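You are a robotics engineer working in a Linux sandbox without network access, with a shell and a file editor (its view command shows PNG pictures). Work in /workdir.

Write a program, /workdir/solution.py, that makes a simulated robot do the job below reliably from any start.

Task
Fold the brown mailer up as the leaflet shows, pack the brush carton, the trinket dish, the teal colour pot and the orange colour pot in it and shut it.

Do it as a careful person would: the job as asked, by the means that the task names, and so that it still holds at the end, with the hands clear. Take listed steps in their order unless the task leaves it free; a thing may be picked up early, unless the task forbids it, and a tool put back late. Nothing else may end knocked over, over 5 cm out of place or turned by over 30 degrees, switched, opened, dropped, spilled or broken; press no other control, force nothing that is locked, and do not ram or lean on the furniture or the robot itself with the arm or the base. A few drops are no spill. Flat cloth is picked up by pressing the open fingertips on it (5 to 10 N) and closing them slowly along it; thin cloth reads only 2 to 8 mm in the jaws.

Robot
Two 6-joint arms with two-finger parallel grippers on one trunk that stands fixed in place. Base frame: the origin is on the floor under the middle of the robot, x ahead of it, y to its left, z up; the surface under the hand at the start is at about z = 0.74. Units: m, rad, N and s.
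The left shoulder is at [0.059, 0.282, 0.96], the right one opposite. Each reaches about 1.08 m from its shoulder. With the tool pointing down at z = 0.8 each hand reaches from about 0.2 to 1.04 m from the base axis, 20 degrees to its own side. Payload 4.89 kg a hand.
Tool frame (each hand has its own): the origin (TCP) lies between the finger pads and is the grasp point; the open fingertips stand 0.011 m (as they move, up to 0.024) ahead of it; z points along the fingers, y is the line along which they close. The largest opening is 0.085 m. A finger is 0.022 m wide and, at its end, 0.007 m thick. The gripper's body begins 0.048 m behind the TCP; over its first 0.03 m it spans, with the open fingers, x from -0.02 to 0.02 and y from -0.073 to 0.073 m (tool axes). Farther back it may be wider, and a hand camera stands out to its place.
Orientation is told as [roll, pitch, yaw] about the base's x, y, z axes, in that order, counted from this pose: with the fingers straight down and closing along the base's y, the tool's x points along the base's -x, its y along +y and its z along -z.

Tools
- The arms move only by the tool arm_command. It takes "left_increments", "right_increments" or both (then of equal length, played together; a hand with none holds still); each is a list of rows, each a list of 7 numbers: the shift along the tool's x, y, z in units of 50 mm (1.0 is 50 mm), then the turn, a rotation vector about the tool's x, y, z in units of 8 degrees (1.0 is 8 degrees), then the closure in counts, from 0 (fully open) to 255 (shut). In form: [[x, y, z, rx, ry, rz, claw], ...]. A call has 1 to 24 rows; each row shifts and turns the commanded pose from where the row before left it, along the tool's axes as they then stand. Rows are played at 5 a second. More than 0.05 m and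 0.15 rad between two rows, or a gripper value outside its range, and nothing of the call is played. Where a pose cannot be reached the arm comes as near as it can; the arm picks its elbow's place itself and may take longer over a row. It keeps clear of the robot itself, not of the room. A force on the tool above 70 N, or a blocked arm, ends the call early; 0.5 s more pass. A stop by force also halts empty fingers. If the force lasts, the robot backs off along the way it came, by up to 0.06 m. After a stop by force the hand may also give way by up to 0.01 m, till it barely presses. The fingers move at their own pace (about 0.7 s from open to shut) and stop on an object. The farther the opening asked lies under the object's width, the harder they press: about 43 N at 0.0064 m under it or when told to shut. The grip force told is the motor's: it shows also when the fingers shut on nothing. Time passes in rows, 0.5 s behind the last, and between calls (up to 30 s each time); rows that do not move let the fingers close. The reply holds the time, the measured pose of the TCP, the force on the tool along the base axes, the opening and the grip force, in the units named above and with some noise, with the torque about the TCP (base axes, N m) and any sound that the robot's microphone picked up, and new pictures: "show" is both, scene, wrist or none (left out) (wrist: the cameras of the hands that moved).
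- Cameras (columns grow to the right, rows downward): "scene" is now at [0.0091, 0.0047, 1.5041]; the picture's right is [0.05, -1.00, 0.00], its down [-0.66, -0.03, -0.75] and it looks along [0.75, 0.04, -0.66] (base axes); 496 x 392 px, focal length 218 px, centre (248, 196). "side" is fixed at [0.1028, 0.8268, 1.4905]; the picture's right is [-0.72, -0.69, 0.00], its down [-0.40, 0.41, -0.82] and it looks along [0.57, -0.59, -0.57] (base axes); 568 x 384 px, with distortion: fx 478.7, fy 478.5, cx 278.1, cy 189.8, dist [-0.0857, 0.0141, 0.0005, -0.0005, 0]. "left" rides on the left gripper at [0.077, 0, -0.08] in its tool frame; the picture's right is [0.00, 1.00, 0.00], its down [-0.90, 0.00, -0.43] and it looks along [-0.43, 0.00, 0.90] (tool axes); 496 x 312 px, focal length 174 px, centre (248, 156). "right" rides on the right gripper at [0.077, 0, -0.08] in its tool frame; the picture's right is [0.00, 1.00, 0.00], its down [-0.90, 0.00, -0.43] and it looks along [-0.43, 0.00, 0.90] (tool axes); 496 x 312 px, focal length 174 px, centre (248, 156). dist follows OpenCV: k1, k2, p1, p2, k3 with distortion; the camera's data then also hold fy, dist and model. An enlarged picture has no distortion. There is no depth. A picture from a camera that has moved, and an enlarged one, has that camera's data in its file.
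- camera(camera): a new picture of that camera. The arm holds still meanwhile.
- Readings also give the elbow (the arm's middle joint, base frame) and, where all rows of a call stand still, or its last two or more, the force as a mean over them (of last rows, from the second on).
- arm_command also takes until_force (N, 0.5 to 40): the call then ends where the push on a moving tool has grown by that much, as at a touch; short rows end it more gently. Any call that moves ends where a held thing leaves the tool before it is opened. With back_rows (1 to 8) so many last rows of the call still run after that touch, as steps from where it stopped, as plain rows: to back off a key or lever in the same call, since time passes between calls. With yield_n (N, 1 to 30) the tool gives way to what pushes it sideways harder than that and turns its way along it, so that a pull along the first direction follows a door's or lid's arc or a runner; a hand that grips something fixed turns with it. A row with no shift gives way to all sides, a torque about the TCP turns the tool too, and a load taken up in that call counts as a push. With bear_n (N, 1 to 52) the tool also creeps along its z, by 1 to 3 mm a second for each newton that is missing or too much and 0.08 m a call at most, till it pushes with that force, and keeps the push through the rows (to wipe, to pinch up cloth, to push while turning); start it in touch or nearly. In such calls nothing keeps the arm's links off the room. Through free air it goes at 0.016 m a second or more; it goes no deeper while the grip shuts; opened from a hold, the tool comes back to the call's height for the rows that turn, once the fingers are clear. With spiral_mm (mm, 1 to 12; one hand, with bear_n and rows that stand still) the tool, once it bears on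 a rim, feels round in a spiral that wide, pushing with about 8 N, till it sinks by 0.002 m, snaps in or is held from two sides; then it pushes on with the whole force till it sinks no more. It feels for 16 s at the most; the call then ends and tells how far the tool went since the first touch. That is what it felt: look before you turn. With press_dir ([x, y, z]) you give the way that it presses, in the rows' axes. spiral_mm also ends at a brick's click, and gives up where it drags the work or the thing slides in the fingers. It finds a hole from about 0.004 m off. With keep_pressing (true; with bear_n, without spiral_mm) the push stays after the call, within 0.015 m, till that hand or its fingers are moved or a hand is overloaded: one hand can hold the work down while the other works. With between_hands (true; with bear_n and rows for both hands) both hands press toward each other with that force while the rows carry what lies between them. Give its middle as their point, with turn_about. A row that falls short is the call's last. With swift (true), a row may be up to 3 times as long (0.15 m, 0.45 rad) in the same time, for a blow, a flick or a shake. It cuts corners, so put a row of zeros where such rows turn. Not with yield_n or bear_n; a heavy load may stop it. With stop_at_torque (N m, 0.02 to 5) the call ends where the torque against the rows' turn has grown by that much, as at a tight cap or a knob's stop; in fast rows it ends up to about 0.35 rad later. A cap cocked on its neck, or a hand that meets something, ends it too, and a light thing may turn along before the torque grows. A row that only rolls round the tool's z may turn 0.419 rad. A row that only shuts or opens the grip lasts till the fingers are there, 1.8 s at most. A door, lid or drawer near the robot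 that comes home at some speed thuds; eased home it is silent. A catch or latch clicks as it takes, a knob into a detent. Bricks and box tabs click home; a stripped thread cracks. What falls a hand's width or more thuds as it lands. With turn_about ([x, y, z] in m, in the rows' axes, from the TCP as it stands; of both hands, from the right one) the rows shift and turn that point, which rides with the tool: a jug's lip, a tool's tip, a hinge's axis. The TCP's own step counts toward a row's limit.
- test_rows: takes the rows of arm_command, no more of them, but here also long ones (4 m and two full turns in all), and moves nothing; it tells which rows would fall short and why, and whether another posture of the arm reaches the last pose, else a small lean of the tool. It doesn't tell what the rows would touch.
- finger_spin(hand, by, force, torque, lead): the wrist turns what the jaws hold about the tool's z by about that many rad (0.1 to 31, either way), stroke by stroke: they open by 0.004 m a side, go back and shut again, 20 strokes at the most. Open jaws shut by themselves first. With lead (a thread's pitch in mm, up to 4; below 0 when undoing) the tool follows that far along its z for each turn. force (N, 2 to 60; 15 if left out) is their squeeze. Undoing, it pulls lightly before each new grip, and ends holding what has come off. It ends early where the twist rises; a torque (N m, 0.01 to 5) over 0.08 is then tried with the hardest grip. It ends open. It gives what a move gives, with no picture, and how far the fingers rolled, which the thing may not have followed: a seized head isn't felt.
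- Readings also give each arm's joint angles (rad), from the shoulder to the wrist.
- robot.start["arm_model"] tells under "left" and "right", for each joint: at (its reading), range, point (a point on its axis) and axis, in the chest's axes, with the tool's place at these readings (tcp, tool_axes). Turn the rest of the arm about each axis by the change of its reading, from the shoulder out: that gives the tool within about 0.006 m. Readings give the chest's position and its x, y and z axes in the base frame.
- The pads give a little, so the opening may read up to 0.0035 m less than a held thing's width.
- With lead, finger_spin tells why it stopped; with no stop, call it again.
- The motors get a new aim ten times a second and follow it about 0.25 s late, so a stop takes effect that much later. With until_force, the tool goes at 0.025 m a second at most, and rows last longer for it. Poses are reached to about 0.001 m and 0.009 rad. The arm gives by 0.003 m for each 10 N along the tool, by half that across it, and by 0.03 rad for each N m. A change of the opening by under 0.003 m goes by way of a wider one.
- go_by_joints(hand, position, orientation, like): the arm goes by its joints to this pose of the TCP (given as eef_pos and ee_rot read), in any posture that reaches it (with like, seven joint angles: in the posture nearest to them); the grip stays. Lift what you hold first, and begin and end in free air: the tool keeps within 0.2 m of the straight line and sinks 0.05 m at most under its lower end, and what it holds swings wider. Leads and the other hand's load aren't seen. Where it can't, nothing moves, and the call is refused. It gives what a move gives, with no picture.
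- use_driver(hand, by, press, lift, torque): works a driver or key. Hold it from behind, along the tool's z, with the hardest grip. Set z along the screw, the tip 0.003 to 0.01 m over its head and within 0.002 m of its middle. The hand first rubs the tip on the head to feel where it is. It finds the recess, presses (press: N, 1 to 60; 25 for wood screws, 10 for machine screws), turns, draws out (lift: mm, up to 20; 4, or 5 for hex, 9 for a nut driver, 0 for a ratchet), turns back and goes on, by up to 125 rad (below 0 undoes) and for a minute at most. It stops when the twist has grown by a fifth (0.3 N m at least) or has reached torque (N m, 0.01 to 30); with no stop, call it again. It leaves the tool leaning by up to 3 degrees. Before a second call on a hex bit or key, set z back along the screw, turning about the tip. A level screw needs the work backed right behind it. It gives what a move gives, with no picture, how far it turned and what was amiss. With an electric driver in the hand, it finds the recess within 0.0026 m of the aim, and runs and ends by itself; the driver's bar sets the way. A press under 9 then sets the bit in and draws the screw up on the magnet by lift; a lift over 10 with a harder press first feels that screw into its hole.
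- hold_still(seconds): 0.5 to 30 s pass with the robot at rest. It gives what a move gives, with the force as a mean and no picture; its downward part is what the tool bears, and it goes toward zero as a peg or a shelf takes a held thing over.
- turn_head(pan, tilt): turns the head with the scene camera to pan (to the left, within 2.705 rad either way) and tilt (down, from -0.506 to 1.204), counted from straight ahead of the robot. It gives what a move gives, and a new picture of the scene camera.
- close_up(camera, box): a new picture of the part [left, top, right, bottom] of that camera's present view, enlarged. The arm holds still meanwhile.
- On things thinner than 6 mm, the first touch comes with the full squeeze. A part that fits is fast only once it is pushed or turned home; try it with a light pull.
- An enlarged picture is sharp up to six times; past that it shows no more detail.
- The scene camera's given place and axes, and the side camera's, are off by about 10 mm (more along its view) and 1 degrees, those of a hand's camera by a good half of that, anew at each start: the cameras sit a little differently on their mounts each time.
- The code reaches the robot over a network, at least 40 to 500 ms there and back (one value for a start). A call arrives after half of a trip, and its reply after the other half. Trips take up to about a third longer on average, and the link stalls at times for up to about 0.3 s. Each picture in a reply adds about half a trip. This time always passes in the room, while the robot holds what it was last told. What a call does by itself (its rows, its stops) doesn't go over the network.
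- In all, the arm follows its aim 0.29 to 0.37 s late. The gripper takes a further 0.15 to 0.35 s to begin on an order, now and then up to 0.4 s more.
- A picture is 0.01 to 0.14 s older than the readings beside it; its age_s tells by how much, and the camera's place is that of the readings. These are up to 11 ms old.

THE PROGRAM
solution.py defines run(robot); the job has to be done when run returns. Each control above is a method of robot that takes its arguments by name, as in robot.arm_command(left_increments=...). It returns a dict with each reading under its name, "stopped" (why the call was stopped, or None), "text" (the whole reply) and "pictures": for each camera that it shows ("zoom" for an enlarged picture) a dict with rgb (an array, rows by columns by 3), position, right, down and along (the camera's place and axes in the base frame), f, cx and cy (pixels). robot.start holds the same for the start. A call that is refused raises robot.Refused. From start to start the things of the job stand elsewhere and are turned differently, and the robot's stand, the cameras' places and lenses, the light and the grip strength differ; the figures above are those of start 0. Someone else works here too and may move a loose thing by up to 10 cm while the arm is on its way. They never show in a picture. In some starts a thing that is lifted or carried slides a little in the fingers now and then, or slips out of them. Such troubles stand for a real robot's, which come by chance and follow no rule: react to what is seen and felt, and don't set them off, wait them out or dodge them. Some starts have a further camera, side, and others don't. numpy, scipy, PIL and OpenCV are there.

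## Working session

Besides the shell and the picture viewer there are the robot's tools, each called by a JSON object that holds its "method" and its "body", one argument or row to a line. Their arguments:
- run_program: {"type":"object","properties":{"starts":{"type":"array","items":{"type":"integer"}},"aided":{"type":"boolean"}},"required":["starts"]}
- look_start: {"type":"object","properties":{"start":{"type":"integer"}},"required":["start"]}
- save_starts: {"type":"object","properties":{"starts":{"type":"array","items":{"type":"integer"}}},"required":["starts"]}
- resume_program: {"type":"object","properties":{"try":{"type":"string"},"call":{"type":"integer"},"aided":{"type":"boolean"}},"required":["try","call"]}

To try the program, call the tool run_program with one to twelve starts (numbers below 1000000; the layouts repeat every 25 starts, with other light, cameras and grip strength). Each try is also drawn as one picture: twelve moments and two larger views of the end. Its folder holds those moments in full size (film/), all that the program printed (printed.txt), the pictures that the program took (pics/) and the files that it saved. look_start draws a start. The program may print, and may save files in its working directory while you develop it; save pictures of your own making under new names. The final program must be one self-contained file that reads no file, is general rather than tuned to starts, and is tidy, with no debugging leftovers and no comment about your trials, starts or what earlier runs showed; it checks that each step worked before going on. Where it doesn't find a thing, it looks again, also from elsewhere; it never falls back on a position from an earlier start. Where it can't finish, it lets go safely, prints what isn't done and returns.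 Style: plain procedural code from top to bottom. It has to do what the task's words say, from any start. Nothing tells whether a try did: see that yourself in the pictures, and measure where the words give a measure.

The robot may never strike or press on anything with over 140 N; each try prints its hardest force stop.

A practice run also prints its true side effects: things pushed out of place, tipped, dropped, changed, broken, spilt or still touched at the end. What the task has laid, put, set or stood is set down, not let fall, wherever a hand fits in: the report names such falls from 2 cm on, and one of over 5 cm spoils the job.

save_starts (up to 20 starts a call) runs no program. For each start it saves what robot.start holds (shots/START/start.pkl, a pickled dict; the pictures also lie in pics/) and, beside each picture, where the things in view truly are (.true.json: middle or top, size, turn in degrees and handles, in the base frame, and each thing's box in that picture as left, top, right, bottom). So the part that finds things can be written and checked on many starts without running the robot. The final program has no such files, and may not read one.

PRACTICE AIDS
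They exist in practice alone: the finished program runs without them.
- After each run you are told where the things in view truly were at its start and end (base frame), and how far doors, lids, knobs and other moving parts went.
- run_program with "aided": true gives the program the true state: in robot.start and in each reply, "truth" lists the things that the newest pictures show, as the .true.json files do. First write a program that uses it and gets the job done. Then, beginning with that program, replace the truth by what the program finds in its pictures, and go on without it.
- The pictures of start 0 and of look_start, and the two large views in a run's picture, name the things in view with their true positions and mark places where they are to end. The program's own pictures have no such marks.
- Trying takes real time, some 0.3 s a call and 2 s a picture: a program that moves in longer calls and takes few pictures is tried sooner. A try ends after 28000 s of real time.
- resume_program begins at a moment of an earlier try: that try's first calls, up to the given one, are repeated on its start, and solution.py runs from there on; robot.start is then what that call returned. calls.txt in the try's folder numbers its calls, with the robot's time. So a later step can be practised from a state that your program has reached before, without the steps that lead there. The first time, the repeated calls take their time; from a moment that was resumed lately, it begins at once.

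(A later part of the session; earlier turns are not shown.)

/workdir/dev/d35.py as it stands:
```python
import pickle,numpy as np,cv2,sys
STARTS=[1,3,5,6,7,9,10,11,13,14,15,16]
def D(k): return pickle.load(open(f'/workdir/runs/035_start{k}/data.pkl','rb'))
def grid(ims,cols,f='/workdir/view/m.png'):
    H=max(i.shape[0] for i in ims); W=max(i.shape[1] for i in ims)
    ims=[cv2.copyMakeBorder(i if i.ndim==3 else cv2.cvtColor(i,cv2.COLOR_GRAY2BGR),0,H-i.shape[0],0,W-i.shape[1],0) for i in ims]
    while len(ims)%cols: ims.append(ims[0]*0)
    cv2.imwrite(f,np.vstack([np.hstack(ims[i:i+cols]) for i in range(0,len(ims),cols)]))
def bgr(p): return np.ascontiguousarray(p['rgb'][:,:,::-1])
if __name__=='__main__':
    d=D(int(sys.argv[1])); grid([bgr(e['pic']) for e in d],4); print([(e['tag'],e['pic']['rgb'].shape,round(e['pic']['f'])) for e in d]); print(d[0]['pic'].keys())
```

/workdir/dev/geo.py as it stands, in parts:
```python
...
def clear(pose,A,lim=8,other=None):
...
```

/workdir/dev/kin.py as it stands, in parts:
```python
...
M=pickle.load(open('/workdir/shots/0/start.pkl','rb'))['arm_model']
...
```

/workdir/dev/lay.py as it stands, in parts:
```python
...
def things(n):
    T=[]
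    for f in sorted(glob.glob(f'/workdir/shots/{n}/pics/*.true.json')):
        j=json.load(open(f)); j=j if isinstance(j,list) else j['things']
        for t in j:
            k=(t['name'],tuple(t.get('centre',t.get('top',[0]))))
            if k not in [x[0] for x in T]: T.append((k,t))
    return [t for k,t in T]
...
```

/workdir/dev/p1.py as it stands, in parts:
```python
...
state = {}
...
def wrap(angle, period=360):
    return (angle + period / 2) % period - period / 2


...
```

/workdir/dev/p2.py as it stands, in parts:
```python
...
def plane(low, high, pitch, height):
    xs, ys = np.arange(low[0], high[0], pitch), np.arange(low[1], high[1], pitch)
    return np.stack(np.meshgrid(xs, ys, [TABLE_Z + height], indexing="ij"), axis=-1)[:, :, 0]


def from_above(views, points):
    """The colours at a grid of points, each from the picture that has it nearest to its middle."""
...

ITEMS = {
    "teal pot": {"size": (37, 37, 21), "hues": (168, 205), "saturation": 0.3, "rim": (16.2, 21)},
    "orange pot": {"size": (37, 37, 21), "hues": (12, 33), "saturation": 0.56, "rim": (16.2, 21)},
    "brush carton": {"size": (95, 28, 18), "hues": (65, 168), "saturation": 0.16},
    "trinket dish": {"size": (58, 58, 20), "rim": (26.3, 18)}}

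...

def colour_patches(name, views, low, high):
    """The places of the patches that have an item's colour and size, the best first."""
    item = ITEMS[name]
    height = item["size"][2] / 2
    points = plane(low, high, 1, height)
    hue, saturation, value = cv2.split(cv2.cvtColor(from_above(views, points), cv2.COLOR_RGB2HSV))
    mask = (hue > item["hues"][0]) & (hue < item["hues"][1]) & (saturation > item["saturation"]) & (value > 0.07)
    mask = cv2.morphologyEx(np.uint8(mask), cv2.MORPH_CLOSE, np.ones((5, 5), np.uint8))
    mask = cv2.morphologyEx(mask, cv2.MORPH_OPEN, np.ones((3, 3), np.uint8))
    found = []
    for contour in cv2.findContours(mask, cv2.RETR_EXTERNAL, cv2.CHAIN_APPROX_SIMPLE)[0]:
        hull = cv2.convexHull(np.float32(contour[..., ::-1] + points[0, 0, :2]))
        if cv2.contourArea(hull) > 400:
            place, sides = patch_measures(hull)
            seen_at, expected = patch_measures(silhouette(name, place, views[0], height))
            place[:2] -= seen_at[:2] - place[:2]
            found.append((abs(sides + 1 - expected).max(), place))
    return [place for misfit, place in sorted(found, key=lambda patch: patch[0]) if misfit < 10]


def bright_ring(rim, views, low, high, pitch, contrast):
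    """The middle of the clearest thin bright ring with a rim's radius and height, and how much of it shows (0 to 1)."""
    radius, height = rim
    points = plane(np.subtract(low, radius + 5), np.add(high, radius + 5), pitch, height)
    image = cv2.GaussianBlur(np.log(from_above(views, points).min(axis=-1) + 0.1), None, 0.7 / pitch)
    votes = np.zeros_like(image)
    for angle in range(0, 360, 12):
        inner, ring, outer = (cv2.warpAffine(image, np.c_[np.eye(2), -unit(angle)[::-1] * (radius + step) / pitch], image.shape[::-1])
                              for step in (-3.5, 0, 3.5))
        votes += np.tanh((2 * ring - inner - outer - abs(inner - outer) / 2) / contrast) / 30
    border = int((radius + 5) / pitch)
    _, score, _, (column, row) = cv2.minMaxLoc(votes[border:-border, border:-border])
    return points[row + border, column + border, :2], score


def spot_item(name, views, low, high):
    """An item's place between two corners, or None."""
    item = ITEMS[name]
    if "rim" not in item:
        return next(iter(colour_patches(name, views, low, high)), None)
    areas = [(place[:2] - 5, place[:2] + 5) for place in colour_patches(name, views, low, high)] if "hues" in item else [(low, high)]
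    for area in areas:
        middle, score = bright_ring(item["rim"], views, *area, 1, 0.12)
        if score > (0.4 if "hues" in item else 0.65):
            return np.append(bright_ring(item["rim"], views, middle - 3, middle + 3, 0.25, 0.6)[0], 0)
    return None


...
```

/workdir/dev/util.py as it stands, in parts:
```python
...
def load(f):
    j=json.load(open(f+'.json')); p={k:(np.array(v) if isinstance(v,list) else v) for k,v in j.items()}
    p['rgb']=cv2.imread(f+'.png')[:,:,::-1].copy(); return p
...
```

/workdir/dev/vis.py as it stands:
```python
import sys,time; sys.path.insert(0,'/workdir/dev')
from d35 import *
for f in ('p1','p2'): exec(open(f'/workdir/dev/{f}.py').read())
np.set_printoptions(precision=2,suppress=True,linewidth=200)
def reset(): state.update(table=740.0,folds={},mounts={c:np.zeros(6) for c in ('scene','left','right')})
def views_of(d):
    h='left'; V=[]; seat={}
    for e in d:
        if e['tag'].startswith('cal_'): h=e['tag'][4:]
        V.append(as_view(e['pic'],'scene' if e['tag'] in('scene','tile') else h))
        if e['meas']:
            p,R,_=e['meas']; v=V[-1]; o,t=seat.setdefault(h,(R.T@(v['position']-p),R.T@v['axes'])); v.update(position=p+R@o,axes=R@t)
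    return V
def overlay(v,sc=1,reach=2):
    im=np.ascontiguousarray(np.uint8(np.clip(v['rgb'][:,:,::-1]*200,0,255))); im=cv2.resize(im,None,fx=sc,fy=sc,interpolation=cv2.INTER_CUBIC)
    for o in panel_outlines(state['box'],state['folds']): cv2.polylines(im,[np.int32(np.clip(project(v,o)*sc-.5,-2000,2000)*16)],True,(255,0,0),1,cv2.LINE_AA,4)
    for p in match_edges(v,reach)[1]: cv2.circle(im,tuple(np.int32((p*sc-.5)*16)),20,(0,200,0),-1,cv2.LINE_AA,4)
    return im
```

```bash
cd /workdir; for r in 017 021 022 024 027 028 031 033 034; do echo "== $r"; awk '/^def run\(/{p=1} p' runs/${r}_start0/solution.py; done
```

```text
== 017
def run(robot):
    init(robot,(0.753,0.0484),-93.8); h="right"
    go(right=[P(h,50,-57,100,0,g=150),P(h,50,-57,14,0,g=150)])
    go(right=P(h,50,-57,12,0)); still(0.5); print("width",S["last"]["right_width"])
    setbox((0.70,0.0),-90); go(right=P(h,50,-58,12,0),step=15); see("moved")
    back_wall("right"); rebox()
== 021
def run(robot):
    init(robot,(0.70,0.0),-90)
    back_wall("right"); refront("right"); go(right=[up("right",60),P("right",230,100,130,-90,40,20)])
== 022
def run(robot):
    init(robot,(0.701,0.001),-89.3); h="right"
    ear(h,1); go(right=up(h,60)); ear(h,-1); h="left"
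    go(left=[up(h,40),P(h,230,100,120,-90,40,10)],right=up("right",80)); free(); base_hold("right")
    ear(h,1); go(left=up(h,60)); ear(h,-1); go(left=up(h,60)); see("ears")
    side_lift(h); side_roll(h); robot.camera(camera="side")
== 024
def run(robot):
    init(robot,(0.7045,0.000),-89.3); h="left"; c=(-90,0,40)
    go(left=P(h,88.5,0,20,-90,0,0,255)); 
    go(left=P(h,88.5,0,16,-90,0,0,gcount(10)))
    go(left=P(h,88.5,20,24,-90,40,-90,gcount(10)),turn=5); print("width",S["last"][h+"_width"]); see("tilted",c,120,hands=[h])
    for z in (19,16,13,10,7,4):
        go(left=P(h,88.5,20,z,-90,40,-90,gcount(10)),step=2); print("width",S["last"][h+"_width"]); see("press",c,120,hands=[h])
    go(left=P(h,88.5,20,7,-90,40,-90,255)); print("width",S["last"][h+"_width"]); see("pinch",c,120,hands=[h])
    go(**{h:[P(h,88.5,20,20,-90,40,-90,gcount(50))]}); see("off",c,120)
== 027
def run(robot):
    init(robot,(0.7025,0.000),-89.3); h="left"; c=(-90,0,40)
    print(robot.start["text"])
    go(left=[P(h,88.5,-10,90,0,0,0),P(h,88.5,-10,62,0,0,0)]); see("above",c,120)
    for z in (57,55,53,51,49):
        r=go(left=P(h,88.5,-10,z,0,0,0),step=2); see("press",c,120)
    print(r["text"])
    go(left=P(h,88.5,-10,130,0,0,0)); see("off",c,120)
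    go(right=up("right",130)); free(); rebox()
    go(right=P("right",220,-20,150,-45,15,-20),left=P(h,25,-2,150,-45,15,-20))
    base_hold("left"); h="right"
    side_lift(h); side_raise(h)
== 028
def run(robot):
    init(robot,(0.7045,-0.0005),-88.9)
    S["left"]=P("left",25,-2,4-13,-45,15,-20)[:2] if False else S["left"]
    h="right"
    side_close(h); side_click(h)
    go(left=up("left",130)); free(); rebox()
    go(left=P("left",210,-20,150,-90,20,0)); wall_hold("right")
    wing("left")
    wall_let("right"); wall_hold("left"); wing("right")
== 031
def run(robot):
    init(robot,(0.7049,-0.0011),-89.2)
    go(left=P("left",230,-20,150,-90,20,0),right=P("right",230,-20,150,-90,10,0))
    pack("right",(0.817,-0.344),180,37,15,10,52,21,-90,18,180)
    pack("right",(0.821,-0.221),180,37,15,10,52,-21,-90,18,180)
    pack("left",(0.725,0.344),52,28,0,8,21,34,0,24,-90)
    pack("left",(0.946,0.316),160,58,10,7,18,-13,-90,0,0)
    rebox()
    wall_hold("right"); wing("left",145)
    wall_let("right"); wall_hold("left"); wing("right",145)
== 033
def run(robot):
    init(robot,(0.7047,-0.001),-89.0); h="right"
    wall_hold("right"); wing("left")
    wall_let("right"); wall_hold("left"); wing("right"); rebox()
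    go(right=[P(h,170,20,260,0,10,0),P(h,35,50,270,0,0,0,gcount(40))])
    tuck(h); shut(h)
== 034
def run(robot):
    init(robot,(0.705,0.0001),-88.0); h="right"; c=(0,20,60)
    S["right"]=straddle(h,30,92,33,0,-15,60)[:2] if False else S["right"]
    backstop("left"); see("stop",c,190)
    for a in ((40,93,33,42),(50,96,31,41),(60,100,29,39),(66,100,27,38),(71,98,24,36),(76,96,19,34)):
        go(**{h:straddle(h,*a)},step=10); see(str(a[:2]),c,190)
    go(**{h:up(h,0,gcount(60))}); go(**{h:up(h,60)}); see("off",c,190)
    go(left=[P("left",15,90,26,-60,50,30),P("left",150,100,90,-60,50,30)])
    go(right=[P(h,0,-35,125,-45),P(h,0,-35,100,-45)])
    for z in (80,65,58,55,53):
        go(right=P(h,0,-35,z,-45),step=5); see("press",c,150)
    still(5); go(right=P(h,0,-35,120,-45),step=10); see("off",c,150); still(10); see("later",c,150)
```

```bash
cd /workdir; python dev/lay.py; for r in 013 014; do echo "== $r"; awk '/^def run\(/{p=1} p' runs/${r}_start0/solution.py; done
```

```text
== 013
def run(robot):
    init(robot); rebox(); h="right"
    front_wall(h); rebox()
    go(right=[P(h,0,-58,100,0,g=150),P(h,0,-58,14,0,g=150)])
    go(right=P(h,0,-58,12,0)); still(1); print("width",S["last"]["right_width"]); see("pinched")
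    go(right=P(h,0,-58,52,0,5,-90)); see("lifted"); robot.camera(camera="side")
    c0=S["c"][:2].copy(); y0=S["yaw"]; c1=np.array([0.72,0.03]); poses=[]; sg=SG[h]
    p0=W(0,-58,0)
    for k in range(1,25):
        y=y0+(90-y0)*k/24; setbox(c0+(c1-c0)*k/24,y); SG[h]=sg; poses.append(P(h,0,-58,52,0,5,-90))
    go(right=poses); see("turned"); robot.camera(camera="side")
    go(right=P(h,0,-58,12,0),step=10); go(right=P(h,0,-58,14,0,g=150)); go(right=up(h,100)); see("let go"); rebox()
== 014
def run(robot):
    init(robot,(0.753,0.0484),-93.8); h="right"
    go(right=[P(h,0,-58,100,0,g=150),P(h,0,-58,14,0,g=150)])
    go(right=P(h,0,-58,12,0)); still(0.5); print("width",S["last"]["right_width"])
    setbox((0.70,0.03),-90); go(right=P(h,0,-58,12,0),step=15); see("moved")
    back_wall("left"); rebox()
```

View /workdir/view/m.png

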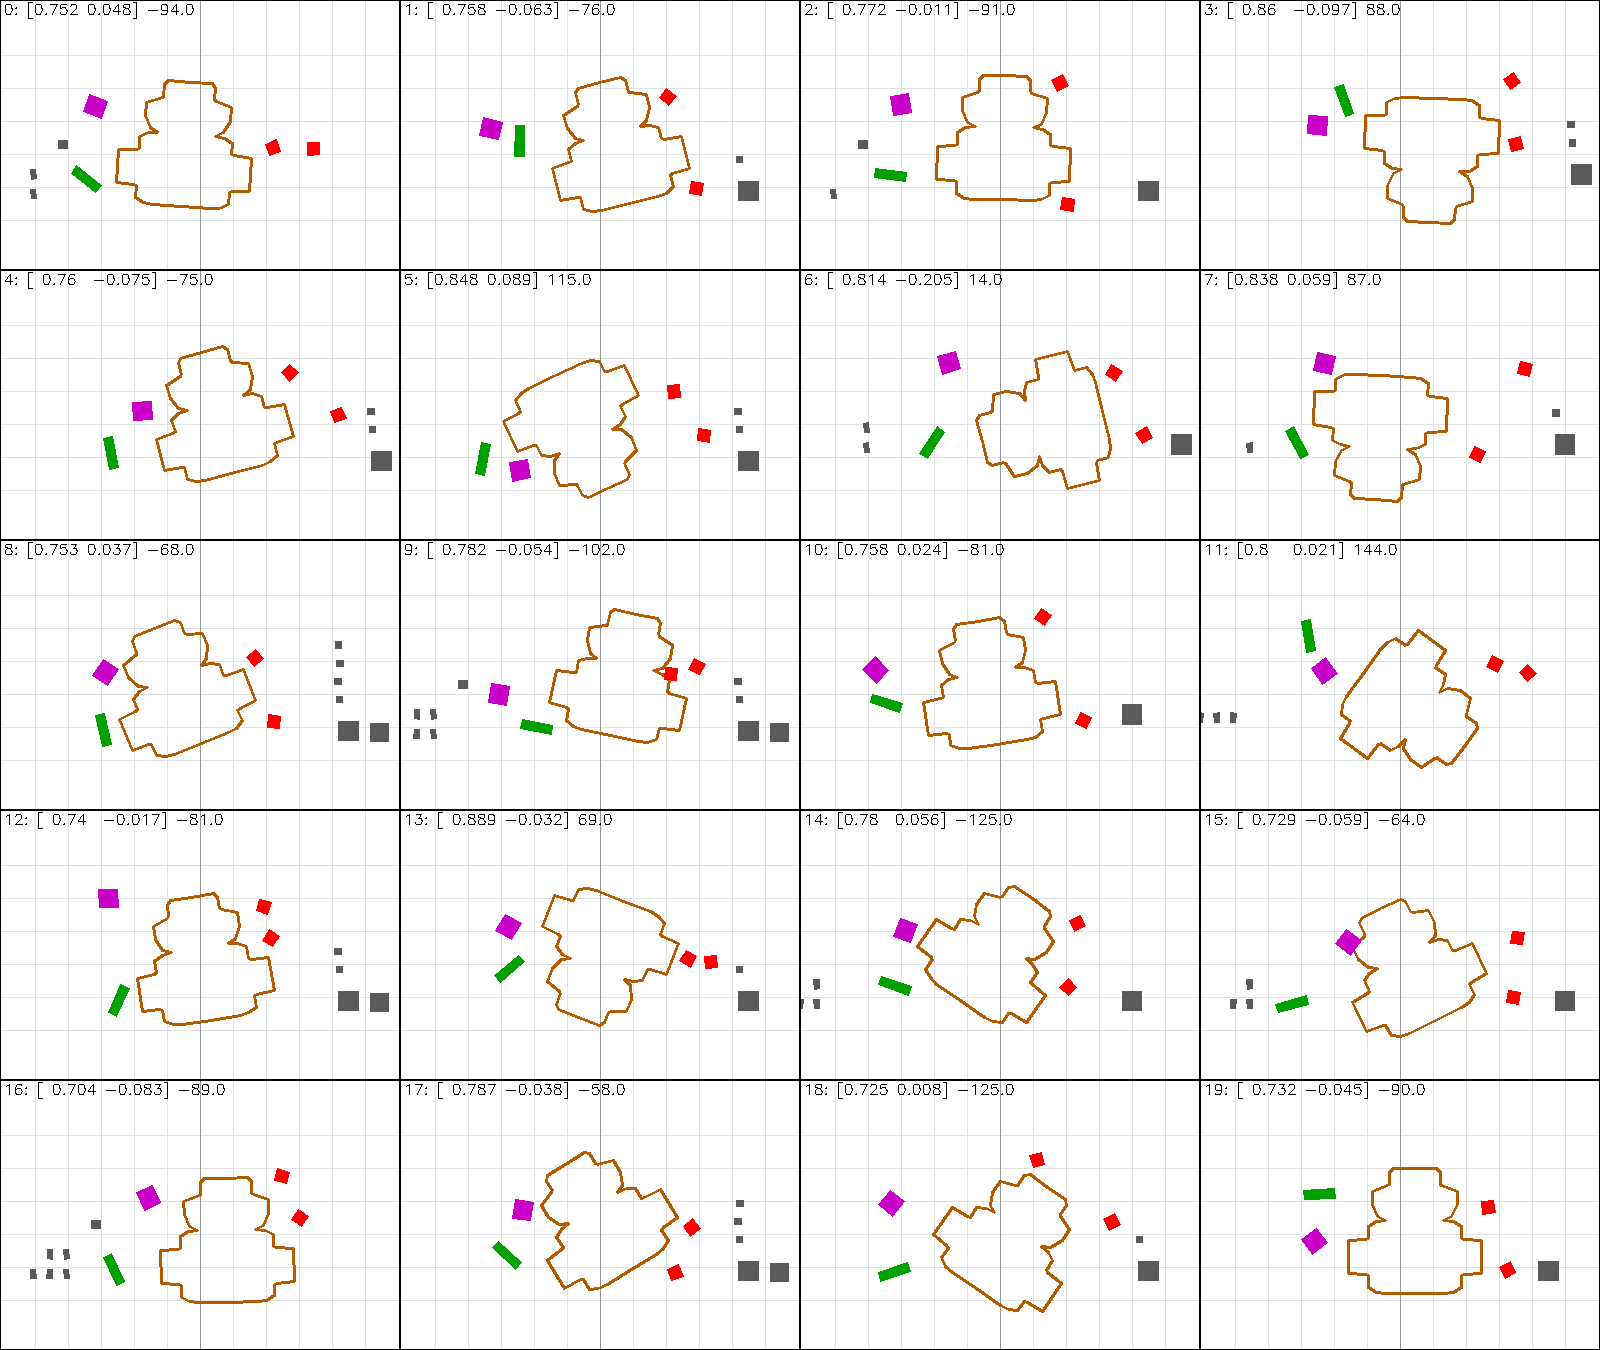

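```bash
cd /workdir; cat > dev/t12.py <<'E'
exec(open('/workdir/dev/vis.py').read())
C=pickle.load(open('/workdir/dev/cal35.pkl','rb')); ims=[]
for k in STARTS[:12]:
    reset(); d=D(k); V=views_of(d); state['box'],state['mounts']=C[k]
    T=[t for t in d[0]['truth'] if t['name'] in('brush carton','trinket dish','colour pot')]
    for j,t in enumerate(T):
        if t['name']!='colour pot': continue
        c=np.array(t['centre'][:2])*1000
        for vs in (V[1:4],[V[(8,9,14,15)[j]]]):
            ims.append(np.uint8(np.clip(from_above(vs,plane(c-40,c+40,0.6,21))[...,::-1]*200,0,255))[::-1,::-1])
grid(ims,12)
E
python dev/t12.py
```

```text
(no output)
```

View /workdir/view/m.png

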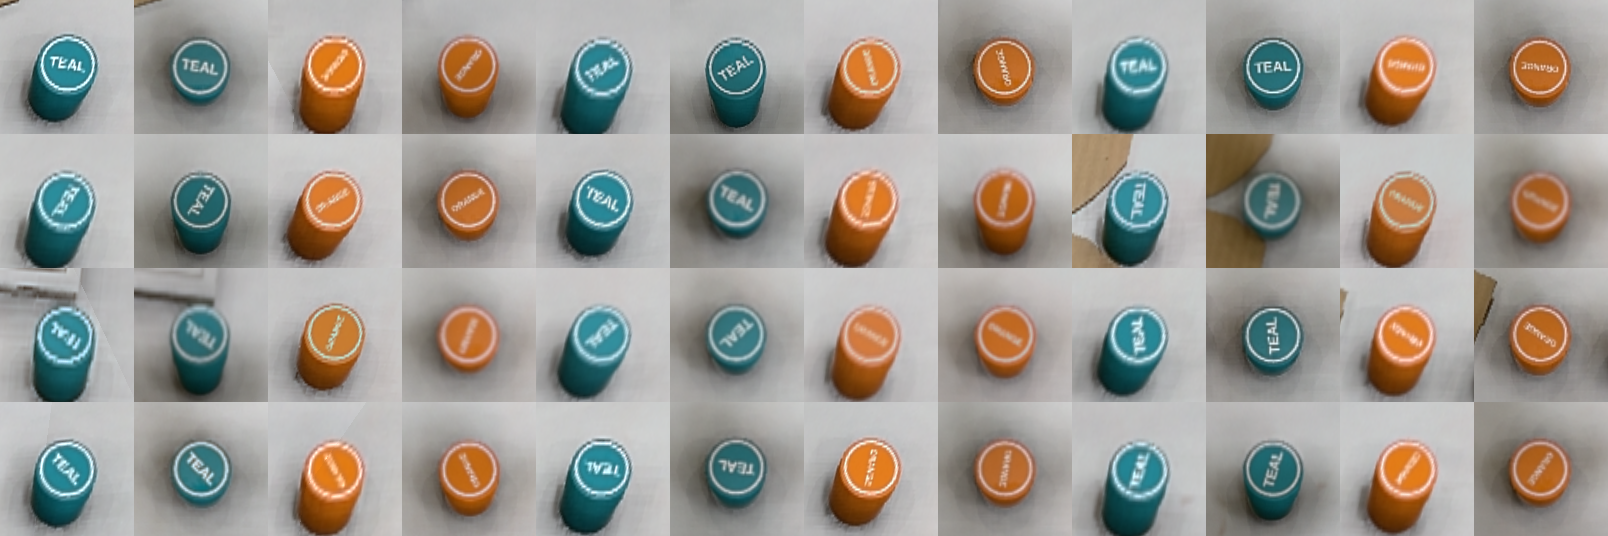

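```bash
cd /workdir; python - <<'E'
s=open('dev/p2.py').read()
s=s.replace('''def colour_patches(name, views, low, high):
    """The places of the patches that have an item's colour and size, the best first."""''','''def colour_patches(name, views, low, high, tolerance):
    """The places of the patches that have an item's colour and about its size, the best first."""''')
s=s.replace("if cv2.contourArea(hull) > 400:","if cv2.contourArea(hull) > 200:").replace("if misfit < 10]","if misfit < tolerance]")
s=s.replace('''        return next(iter(colour_patches(name, views, low, high)), None)
    areas = [(place[:2] - 5, place[:2] + 5) for place in colour_patches(name, views, low, high)] if "hues" in item else [(low, high)]
    for area in areas:
        middle, score = bright_ring(item["rim"], views, *area, 1, 0.12)
        if score > (0.4 if "hues" in item else 0.65):''','''        return next(iter(colour_patches(name, views, low, high, 12)), None)
    areas = [(low, high)]
    if "hues" in item:
        areas = [(place[:2] - 16, place[:2] + 16) for place in colour_patches(name, views, low, high, 28)]
    for area in areas:
        middle, score = bright_ring(item["rim"], views, *area, 1, 0.12)
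        if score > (0.4 if "hues" in item else 0.55):''')
open('dev/p2.py','w').write(s)
E
cat > dev/t13.py <<'E'
exec(open('/workdir/dev/vis.py').read())
C=pickle.load(open('/workdir/dev/cal35.pkl','rb')); ims=[]
np.set_printoptions(precision=1)
_b=bright_ring; SC=[]
def bright_ring(*a):
    r=_b(*a)
    if a[4]==1: SC.append(round(r[1],2))
    return r
for k in STARTS:
    reset(); d=D(k); V=views_of(d); state['box'],state['mounts']=C[k]; s=f"{k}"; t0=time.time(); state['items']={}; SC.clear()
    T=[t for t in d[0]['truth'] if t['name'] in('brush carton','trinket dish','colour pot')]
    for n in ITEMS:
        p=spot_item(n,V[1:4],(580,-560),(1080,560))
        if p is None: s+=f" | {n} none"; continue
        j=np.argmin([np.linalg.norm(np.array(t['centre'][:2])*1000-p[:2]) for t in T]); c=np.r_[np.array(T[j]['centre'][:2])*1000,T[j]['yaw']]
        v=V[dict(zip(range(4),(8,9,14,15)))[j]]; q=spot_item(n,[v],p[:2]-90,p[:2]+90)
        f=lambda p:'none' if p is None else str(np.r_[p[:2]-c[:2],wrap(p[2]-c[2],180)][:3 if 'cart' in n else 2])
        s+=f" | {f(p)}{f(q)}"
    print(s,SC,round(time.time()-t0,1))
E
python dev/t13.py
```

```text
1 | [ 1.  -0.1][-0.4  0.6] | [0.4 0.1][0.8 0.3] | [-0.9 -0.6  1. ][-0.4  1.3  1. ] | [-1.3 -1.1][0.1 0.3] [0.7, 0.9, 0.75, 0.93, 0.9, 0.98] 1.5
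3 | [-1.   0.4]none | [-0.9  0.5][-0.8  0.6] | [-1.1 -0.  -0.3][-1.9  0.6 -0.3] | [ 0.2 -1.3][-0.4 -0.5] [0.61, 0.31, 0.69, 0.8, 0.88, 0.94] 1.3
5 | [0.1 0.3][-0.5  0. ] | [0.3 0.7][-0.8  0.6] | [ 0.  -0.5  0.2][-0.4  0.3  0. ] | [-0.1 -0.6][-0.2 -0.9] [0.84, 0.59, 0.97, 0.76, 0.94, 0.9] 1.4
6 | [-0.5  1.1][-0.4 -0. ] | [-0.3  1.4][-0.1  0.6] | [ 0.1 -0.4 -0.7][ 0.1  0.8 -0.5] | [ 0.2 -1.6][-0.2 -1.2] [0.7, 0.44, 0.63, 1.0, 0.91, 0.69] 1.3
7 | [0.2 0. ][ 0.7 -0.1] | [0.8 1.4][1.1 0.3] | [-0.8 -0.4 -0.1][-0.2  0.3  0.2] | [ 0.4 -0.1]none [0.89, 1.0, 0.76, 0.86, 0.85, 0.43] 1.3
9 | [0.1 0.7][-0.1  0.5] | orange pot none | [ 0.1 -0.8 -0.3][-0.2  0.4 -0. ] | [-0.1 -0.8][ 0.1 -0.4] [0.58, 0.97, 0.39, 0.19, 0.67, 0.72] 1.3
10 | [-0.8  1. ][0.4 0.6] | [ 0.3 -0. ][-0.5  0.3] | [-0.1 -0.   0.6][-0.3  0.6  0.6] | [-0.6 -0.6][ 0.1 -0.7] [0.65, 0.8, 0.59, 1.0, 0.94, 0.98] 1.3
11 | [0.  1.1][0.3 0.6] | [-0.2 -0.1][-0.2 -0.3] | [-0.8 -1.  -0.3][-0.4  0.5 -0.2] | [-0.3 -1.6][-0.2 -0.2] [0.57, 0.99, 0.46, 0.99, 0.9, 0.93] 1.4
13 | [-0.6  0.4][-0.7  0.1] | [-0.3  0.7][-0.2  0.5] | [-0.2 -0.5  0.5][-0.6  0.7  0.6] | [-0.1 -1.1][-0.4 -0.9] [0.79, 0.99, 0.97, 1.0, 0.87, 0.89] 1.2
14 | [-0.7  0.1][-0.4 -0. ] | [-1.4  0.2][-1.  -0.2] | [ 1.3  0.3 -0.4][-0.   0.3 -0.3] | [ 1.2 -0.6][ 0.1 -0.4] [0.13, 0.79, 0.99, 0.32, 0.93, 1.0, 0.9, 0.91] 1.3
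15 | [-0.3  1. ][0.6 0.5] | [0.1 0.2][-0.2 -0. ] | [-0.6 -1.1  0.5][-0.5  0.6  0.3] | [ 0.9 -0.6][ 1.1 -0.9] [0.59, 1.0, 0.82, 0.86, 0.96, 0.97] 1.3
16 | [-1.1 -0.5][-0.5 -0.1] | [-0.6 -0.1][-0.5  0.7] | [-0.   0.2  0.3][-0.4  0.1 -0.1] | [ 0.4 -0.3][ 0.6 -0.2] [0.79, 0.68, 0.93, 1.0, 0.97, 0.73] 1.4
```

```bash
cd /workdir; cat > dev/t12.py <<'E'
exec(open('/workdir/dev/vis.py').read())
C=pickle.load(open('/workdir/dev/cal35.pkl','rb')); ims=[]
for k in STARTS[:12]:
    reset(); d=D(k); V=views_of(d); state['box'],state['mounts']=C[k]
    T=[t for t in d[0]['truth'] if t['name'] in('brush carton','trinket dish','colour pot')]
    for j,t in enumerate(T):
        if t['name']!='trinket dish': continue
        c=np.array(t['centre'][:2])*1000
        for vs in (V[1:4],[V[(8,9,14,15)[j]]]):
            ims.append(np.uint8(np.clip(from_above(vs,plane(c-55,c+55,0.6,18))[...,::-1]*200,0,255))[::-1,::-1])
grid(ims,8)
E
python dev/t12.py
```

```text
(no output)
```

View /workdir/view/m.png

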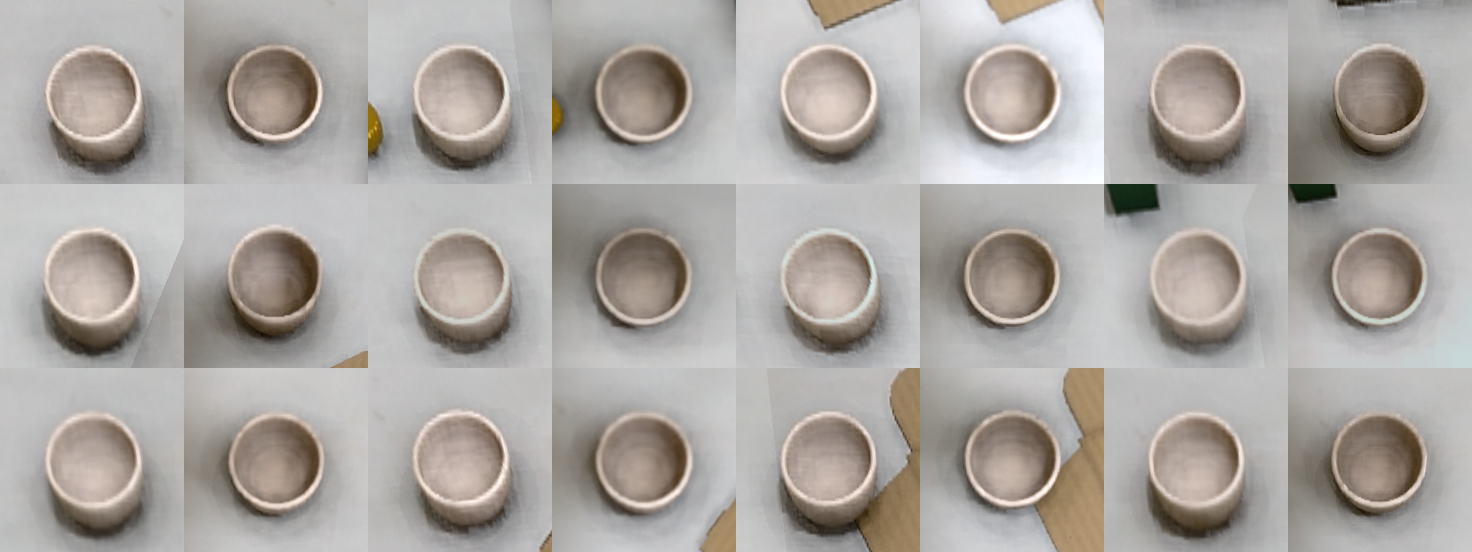

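```bash
cd /workdir; python - <<'E'
s=open('dev/p2.py').read()
s=s.replace('''"saturation": 0.3, "rim": (16.2, 21)}''','''"saturation": 0.3, "rim": (16.2, 21, RED)}''')
s=s.replace('''"saturation": 0.56, "rim": (16.2, 21)}''','''"saturation": 0.56, "rim": (16.2, 21, BLUE)}''')
s=s.replace('''"rim": (26.3, 18)}''','''"rim": (26.3, 18, RED)}''')
s=s.replace('ITEMS = {\n','RED, BLUE = 0, 2\nITEMS = {\n')
s=s.replace("radius, height = rim\n","radius, height, channel = rim\n").replace("from_above(views, points).min(axis=-1) + 0.1","from_above(views, points)[..., channel] + 0.1")
s=s.replace('''    for area in areas:
        middle, score = bright_ring(item["rim"], views, *area, 1, 0.12)
        if score > (0.4 if "hues" in item else 0.55):
            return np.append(bright_ring(item["rim"], views, middle - 3, middle + 3, 0.25, 0.6)[0], 0)
    return None
''','''    middle, score = max((bright_ring(item["rim"], views, *area, 1, 0.12) for area in areas), key=lambda ring: ring[1], default=(0, 0))
    if score < (0.3 if "hues" in item else 0.6):
        return None
    return np.append(bright_ring(item["rim"], views, middle - 3, middle + 3, 0.25, 0.6)[0], 0)
''')
s=s.replace("abs(inner - outer) / 2) / contrast","abs(inner - outer) / 3) / contrast")
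open('dev/p2.py','w').write(s)
E
python dev/t13.py; cat > dev/t14.py <<'E'
exec(open('/workdir/dev/vis.py').read())
C=pickle.load(open('/workdir/dev/cal35.pkl','rb'))
for k in STARTS:
    reset(); d=D(k); V=views_of(d); state['box'],state['mounts']=C[k]
    print(k,[ (np.round(p),round(s,2)) for p,s in (bright_ring(ITEMS['trinket dish']['rim'],vs,(580,-600),(1150,100),1,0.12) for vs in (V[1:4],[V[14]]))])
E
python dev/t14.py
```

```text
1 | [ 1.  -0.4][-0.3  0.4] | [0.4 0.1][0.8 0.3] | [-0.9 -0.6  1. ][-0.4  1.3  1. ] | [-1.3 -1.1][0.1 0.3] [0.83, 0.35, 0.44, 0.98, 0.94, 0.24, 0.99, 0.98, 1.0] 1.3
3 | [-1.2  0.4][-0.8  1. ] | [-0.9  0.5][-0.8  0.6] | [-1.1 -0.  -0.3][-1.9  0.6 -0.3] | [-0.1 -1.3][-0.4 -0.5] [0.74, 0.56, 0.87, 0.94, 0.97, 0.99] 1.3
5 | [0.1 0.3][-0.5 -0.2] | [0.3 0.7][-0.5  0.6] | [ 0.  -0.5  0.2][-0.4  0.3  0. ] | [-0.1 -0.6][-0.2 -0.7] [0.97, 0.32, 0.45, 0.69, 1.0, 0.31, 0.95, 0.99, 0.99] 1.3
6 | [-0.5  1.1][-0.4 -0. ] | [-0.3  1.4][-0.1  0.6] | [ 0.1 -0.4 -0.7][ 0.1  0.8 -0.5] | [ 0.2 -1.6][-0.2 -0.9] [0.8, 0.71, 0.8, 0.26, 1.0, 0.95, 0.96] 1.2
7 | [0.2 0. ][ 0.7 -0.1] | [0.8 1.4][1.1 0.3] | [-0.8 -0.4 -0.1][-0.2  0.3  0.2] | [ 0.4 -0.1][1.1 0.1] [0.98, 1.0, 0.91, 0.2, 0.51, 0.96, 0.95, 0.83] 1.2
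9 | [-0.4  0.2][-0.3  0.5] | [-0.7  0.5][-0.6  0.2] | [ 0.1 -0.8 -0.3][-0.2  0.4 -0. ] | [-0.3 -0.8][-0.2 -0.2] [0.8, 0.99, 0.7, 0.26, 1.0, 0.83, 0.98] 1.3
10 | [-0.8  1. ][0.2 0.6] | [0.3 0.2][-0.5  0.4] | [-0.1 -0.   0.6][-0.3  0.6  0.6] | [-0.6 -0.6][ 0.1 -0.4] [0.83, 0.93, 0.86, 0.39, 0.27, 1.0, 0.92, 1.0] 1.3
11 | [0.  1.1][0.3 0.6] | [-0.2 -0.1][-0.2 -0.3] | [-0.8 -1.  -0.3][-0.4  0.5 -0.2] | [-0.6 -1.6][-0.2 -0.2] [0.74, 1.0, 0.77, 0.24, 0.31, 1.0, 0.94, 0.99] 1.4
13 | [-0.6  0.4][-0.7  0.1] | [-0.3  0.7][-0.2  0.5] | [-0.2 -0.5  0.5][-0.6  0.7  0.6] | [-0.1 -1.1][-0.4 -0.7] [0.93, 0.32, 0.45, 1.0, 1.0, 0.24, 1.0, 0.97, 0.98] 1.2
14 | [-0.7  0.1][-0.4 -0. ] | [-1.4  0.2][-1.  -0.2] | [ 1.3  0.3 -0.4][-0.   0.3 -0.3] | [ 0.9 -0.6][ 0.1 -0.4] [0.22, 0.92, 0.99, 0.36, 0.99, 1.0, 0.99, 0.99] 1.3
15 | [-0.3  1. ][0.6 0.5] | [0.1 0.2][-0.2 -0. ] | [-0.6 -1.1  0.5][-0.5  0.6  0.3] | [ 0.7 -0.6][ 1.1 -0.7] [0.76, 1.0, 0.93, 0.94, 1.0, 1.0] 1.2
16 | [-1.1 -0.5][-0.5 -0.1] | [-0.6 -0.1][-0.3  0.4] | [-0.   0.2  0.3][-0.4  0.1 -0.1] | [ 0.2 -0.3][0.6 0.1] [0.94, 0.83, 0.99, 1.0, 0.98, 0.97] 1.2
1 [(array([1057.,   96.]), 0.46), (array([ 826., -529.]), 0.58)]
3 [(array([610., -36.]), 0.41), (array([1143., -187.]), 0.37)]
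5 [(array([1139., -596.]), 0.45), (array([825., -92.]), 0.4)]
6 [(array([1080., -534.]), 0.33), (array([1078.,  -21.]), 0.36)]
7 [(array([1108., -493.]), 0.5), (array([ 729., -474.]), 0.45)]
9 [(array([1056., -443.]), 0.46), (array([1064., -304.]), 0.41)]
10 [(array([ 938., -511.]), 0.41), (array([990., -15.]), 0.37)]
11 [(array([ 605., -138.]), 0.39), (array([ 835., -565.]), 0.39)]
13 [(array([ 887., -562.]), 0.39), (array([1009., -437.]), 0.47)]
14 [(array([1088.,   -0.]), 0.45), (array([ 815., -479.]), 0.49)]
15 [(array([1057., -494.]), 0.53), (array([1125., -482.]), 0.38)]
16 [(array([1056., -545.]), 0.44), (array([1115.,  -75.]), 0.31)]
```

```bash
cd /workdir; sed -i 's/if score < (0.3 if "hues" in item else 0.6):/if score < (0.5 if "hues" in item else 0.68):/' dev/p2.py; python - <<'E'
import sys; sys.path.insert(0,'dev')
from lay import *
import collections
D=collections.defaultdict(list)
for n in range(20):
    s=""
    for t in things(n):
        if 'mailer' in t['name'] or t['name'] in('colour pot','brush carton','trinket dish'): continue
        D[t['name']].append((t.get('size'),t.get('centre',t.get('top'))))
    sp=pickle.load(open(f'shots/{n}/start.pkl','rb'))
    print(n,np.round(sp['chest position'],3) if 'chest position' in sp else [k for k in sp], np.round(sp['left_eef_pos'],2),np.round(sp['right_eef_pos'],2),sp['left_ee_rot'],sp['right_ee_rot']) if n<6 else 0
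for k,v in D.items():
    c=np.array([x[1] for x in v]); print(k,len(v),v[0][0],c.min(0),c.max(0),np.abs(c[:,1]).min())
import kin
print(np.round(kin.M['left']['range'],2).tolist()); print(np.round(kin.M['left']['point'],3).tolist())
E
```

```text
0 [-0.   -0.    0.96] [0.71 0.28 1.01] [ 0.65 -0.22  1.06] [0.0, 0.0, 0.0] [0.0, 0.0, 0.0]
1 [ 0.   -0.    0.96] [0.53 0.18 1.07] [ 0.57 -0.21  1.  ] [0.0, 0.0, 0.0] [0.0, 0.0, 0.0]
2 [-0.    0.    0.96] [0.68 0.29 1.06] [ 0.58 -0.28  1.02] [0.0, 0.0, 0.0] [0.0, 0.0, 0.0]
3 [0.   0.   0.96] [0.54 0.16 1.08] [ 0.68 -0.42  1.06] [0.0, 0.0, 0.0] [0.0, 0.0, 0.0]
4 [-0.   -0.    0.96] [0.59 0.14 1.04] [ 0.66 -0.41  0.97] [0.0, 0.0, 0.0] [0.002, 0.0, 0.002]
5 [0.   0.   0.96] [0.51 0.23 1.06] [ 0.62 -0.23  1.02] [0.0, 0.0, 0.0] [0.0, 0.0, 0.0]
brass thumb nut 4 [0.025, 0.025, 0.012] [0.83  0.315 0.746] [0.83  0.415 0.746] 0.315
letter d block 8 [0.016, 0.028, 0.031] [0.68  0.405 0.76 ] [0.73  0.555 0.76 ] 0.405
letter a block 7 [0.016, 0.028, 0.031] [0.73  0.405 0.76 ] [0.79  0.605 0.76 ] 0.405
pouring collar 17 [0.059, 0.059, 0.012] [ 0.69  -0.55   0.746] [ 0.74  -0.4    0.746] 0.4
mould key 21 [0.019, 0.019, 0.016] [ 0.785 -0.523  0.748] [ 0.95  -0.418  0.748] 0.418
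plaster cup model 6 [0.054, 0.054, 0.052] [ 0.685 -0.645  0.766] [ 0.735 -0.545  0.766] 0.545
letter e block 5 [0.016, 0.028, 0.031] [0.68  0.455 0.76 ] [0.73  0.605 0.76 ] 0.455
letter m block 2 [0.016, 0.028, 0.031] [0.74  0.455 0.76 ] [0.74  0.555 0.76 ] 0.455
letter h block 2 [0.016, 0.028, 0.031] [0.68  0.505 0.76 ] [0.73  0.555 0.76 ] 0.505
[[-2.97, 2.97], [-1.66, 1.95], [0.0, 0.0], [0.03, 2.86], [-1.15, 4.76], [-2.97, 2.97], [-3.05, 3.05]]
[[0.06, 0.42, 0.0], [0.06, 0.282, 0.0], [0.06, 0.282, 0.0], [0.231, 0.412, 0.389], [0.611, 0.411, 0.294], [0.61, 0.284, 0.294], [0.71, 0.284, 0.194]]
```

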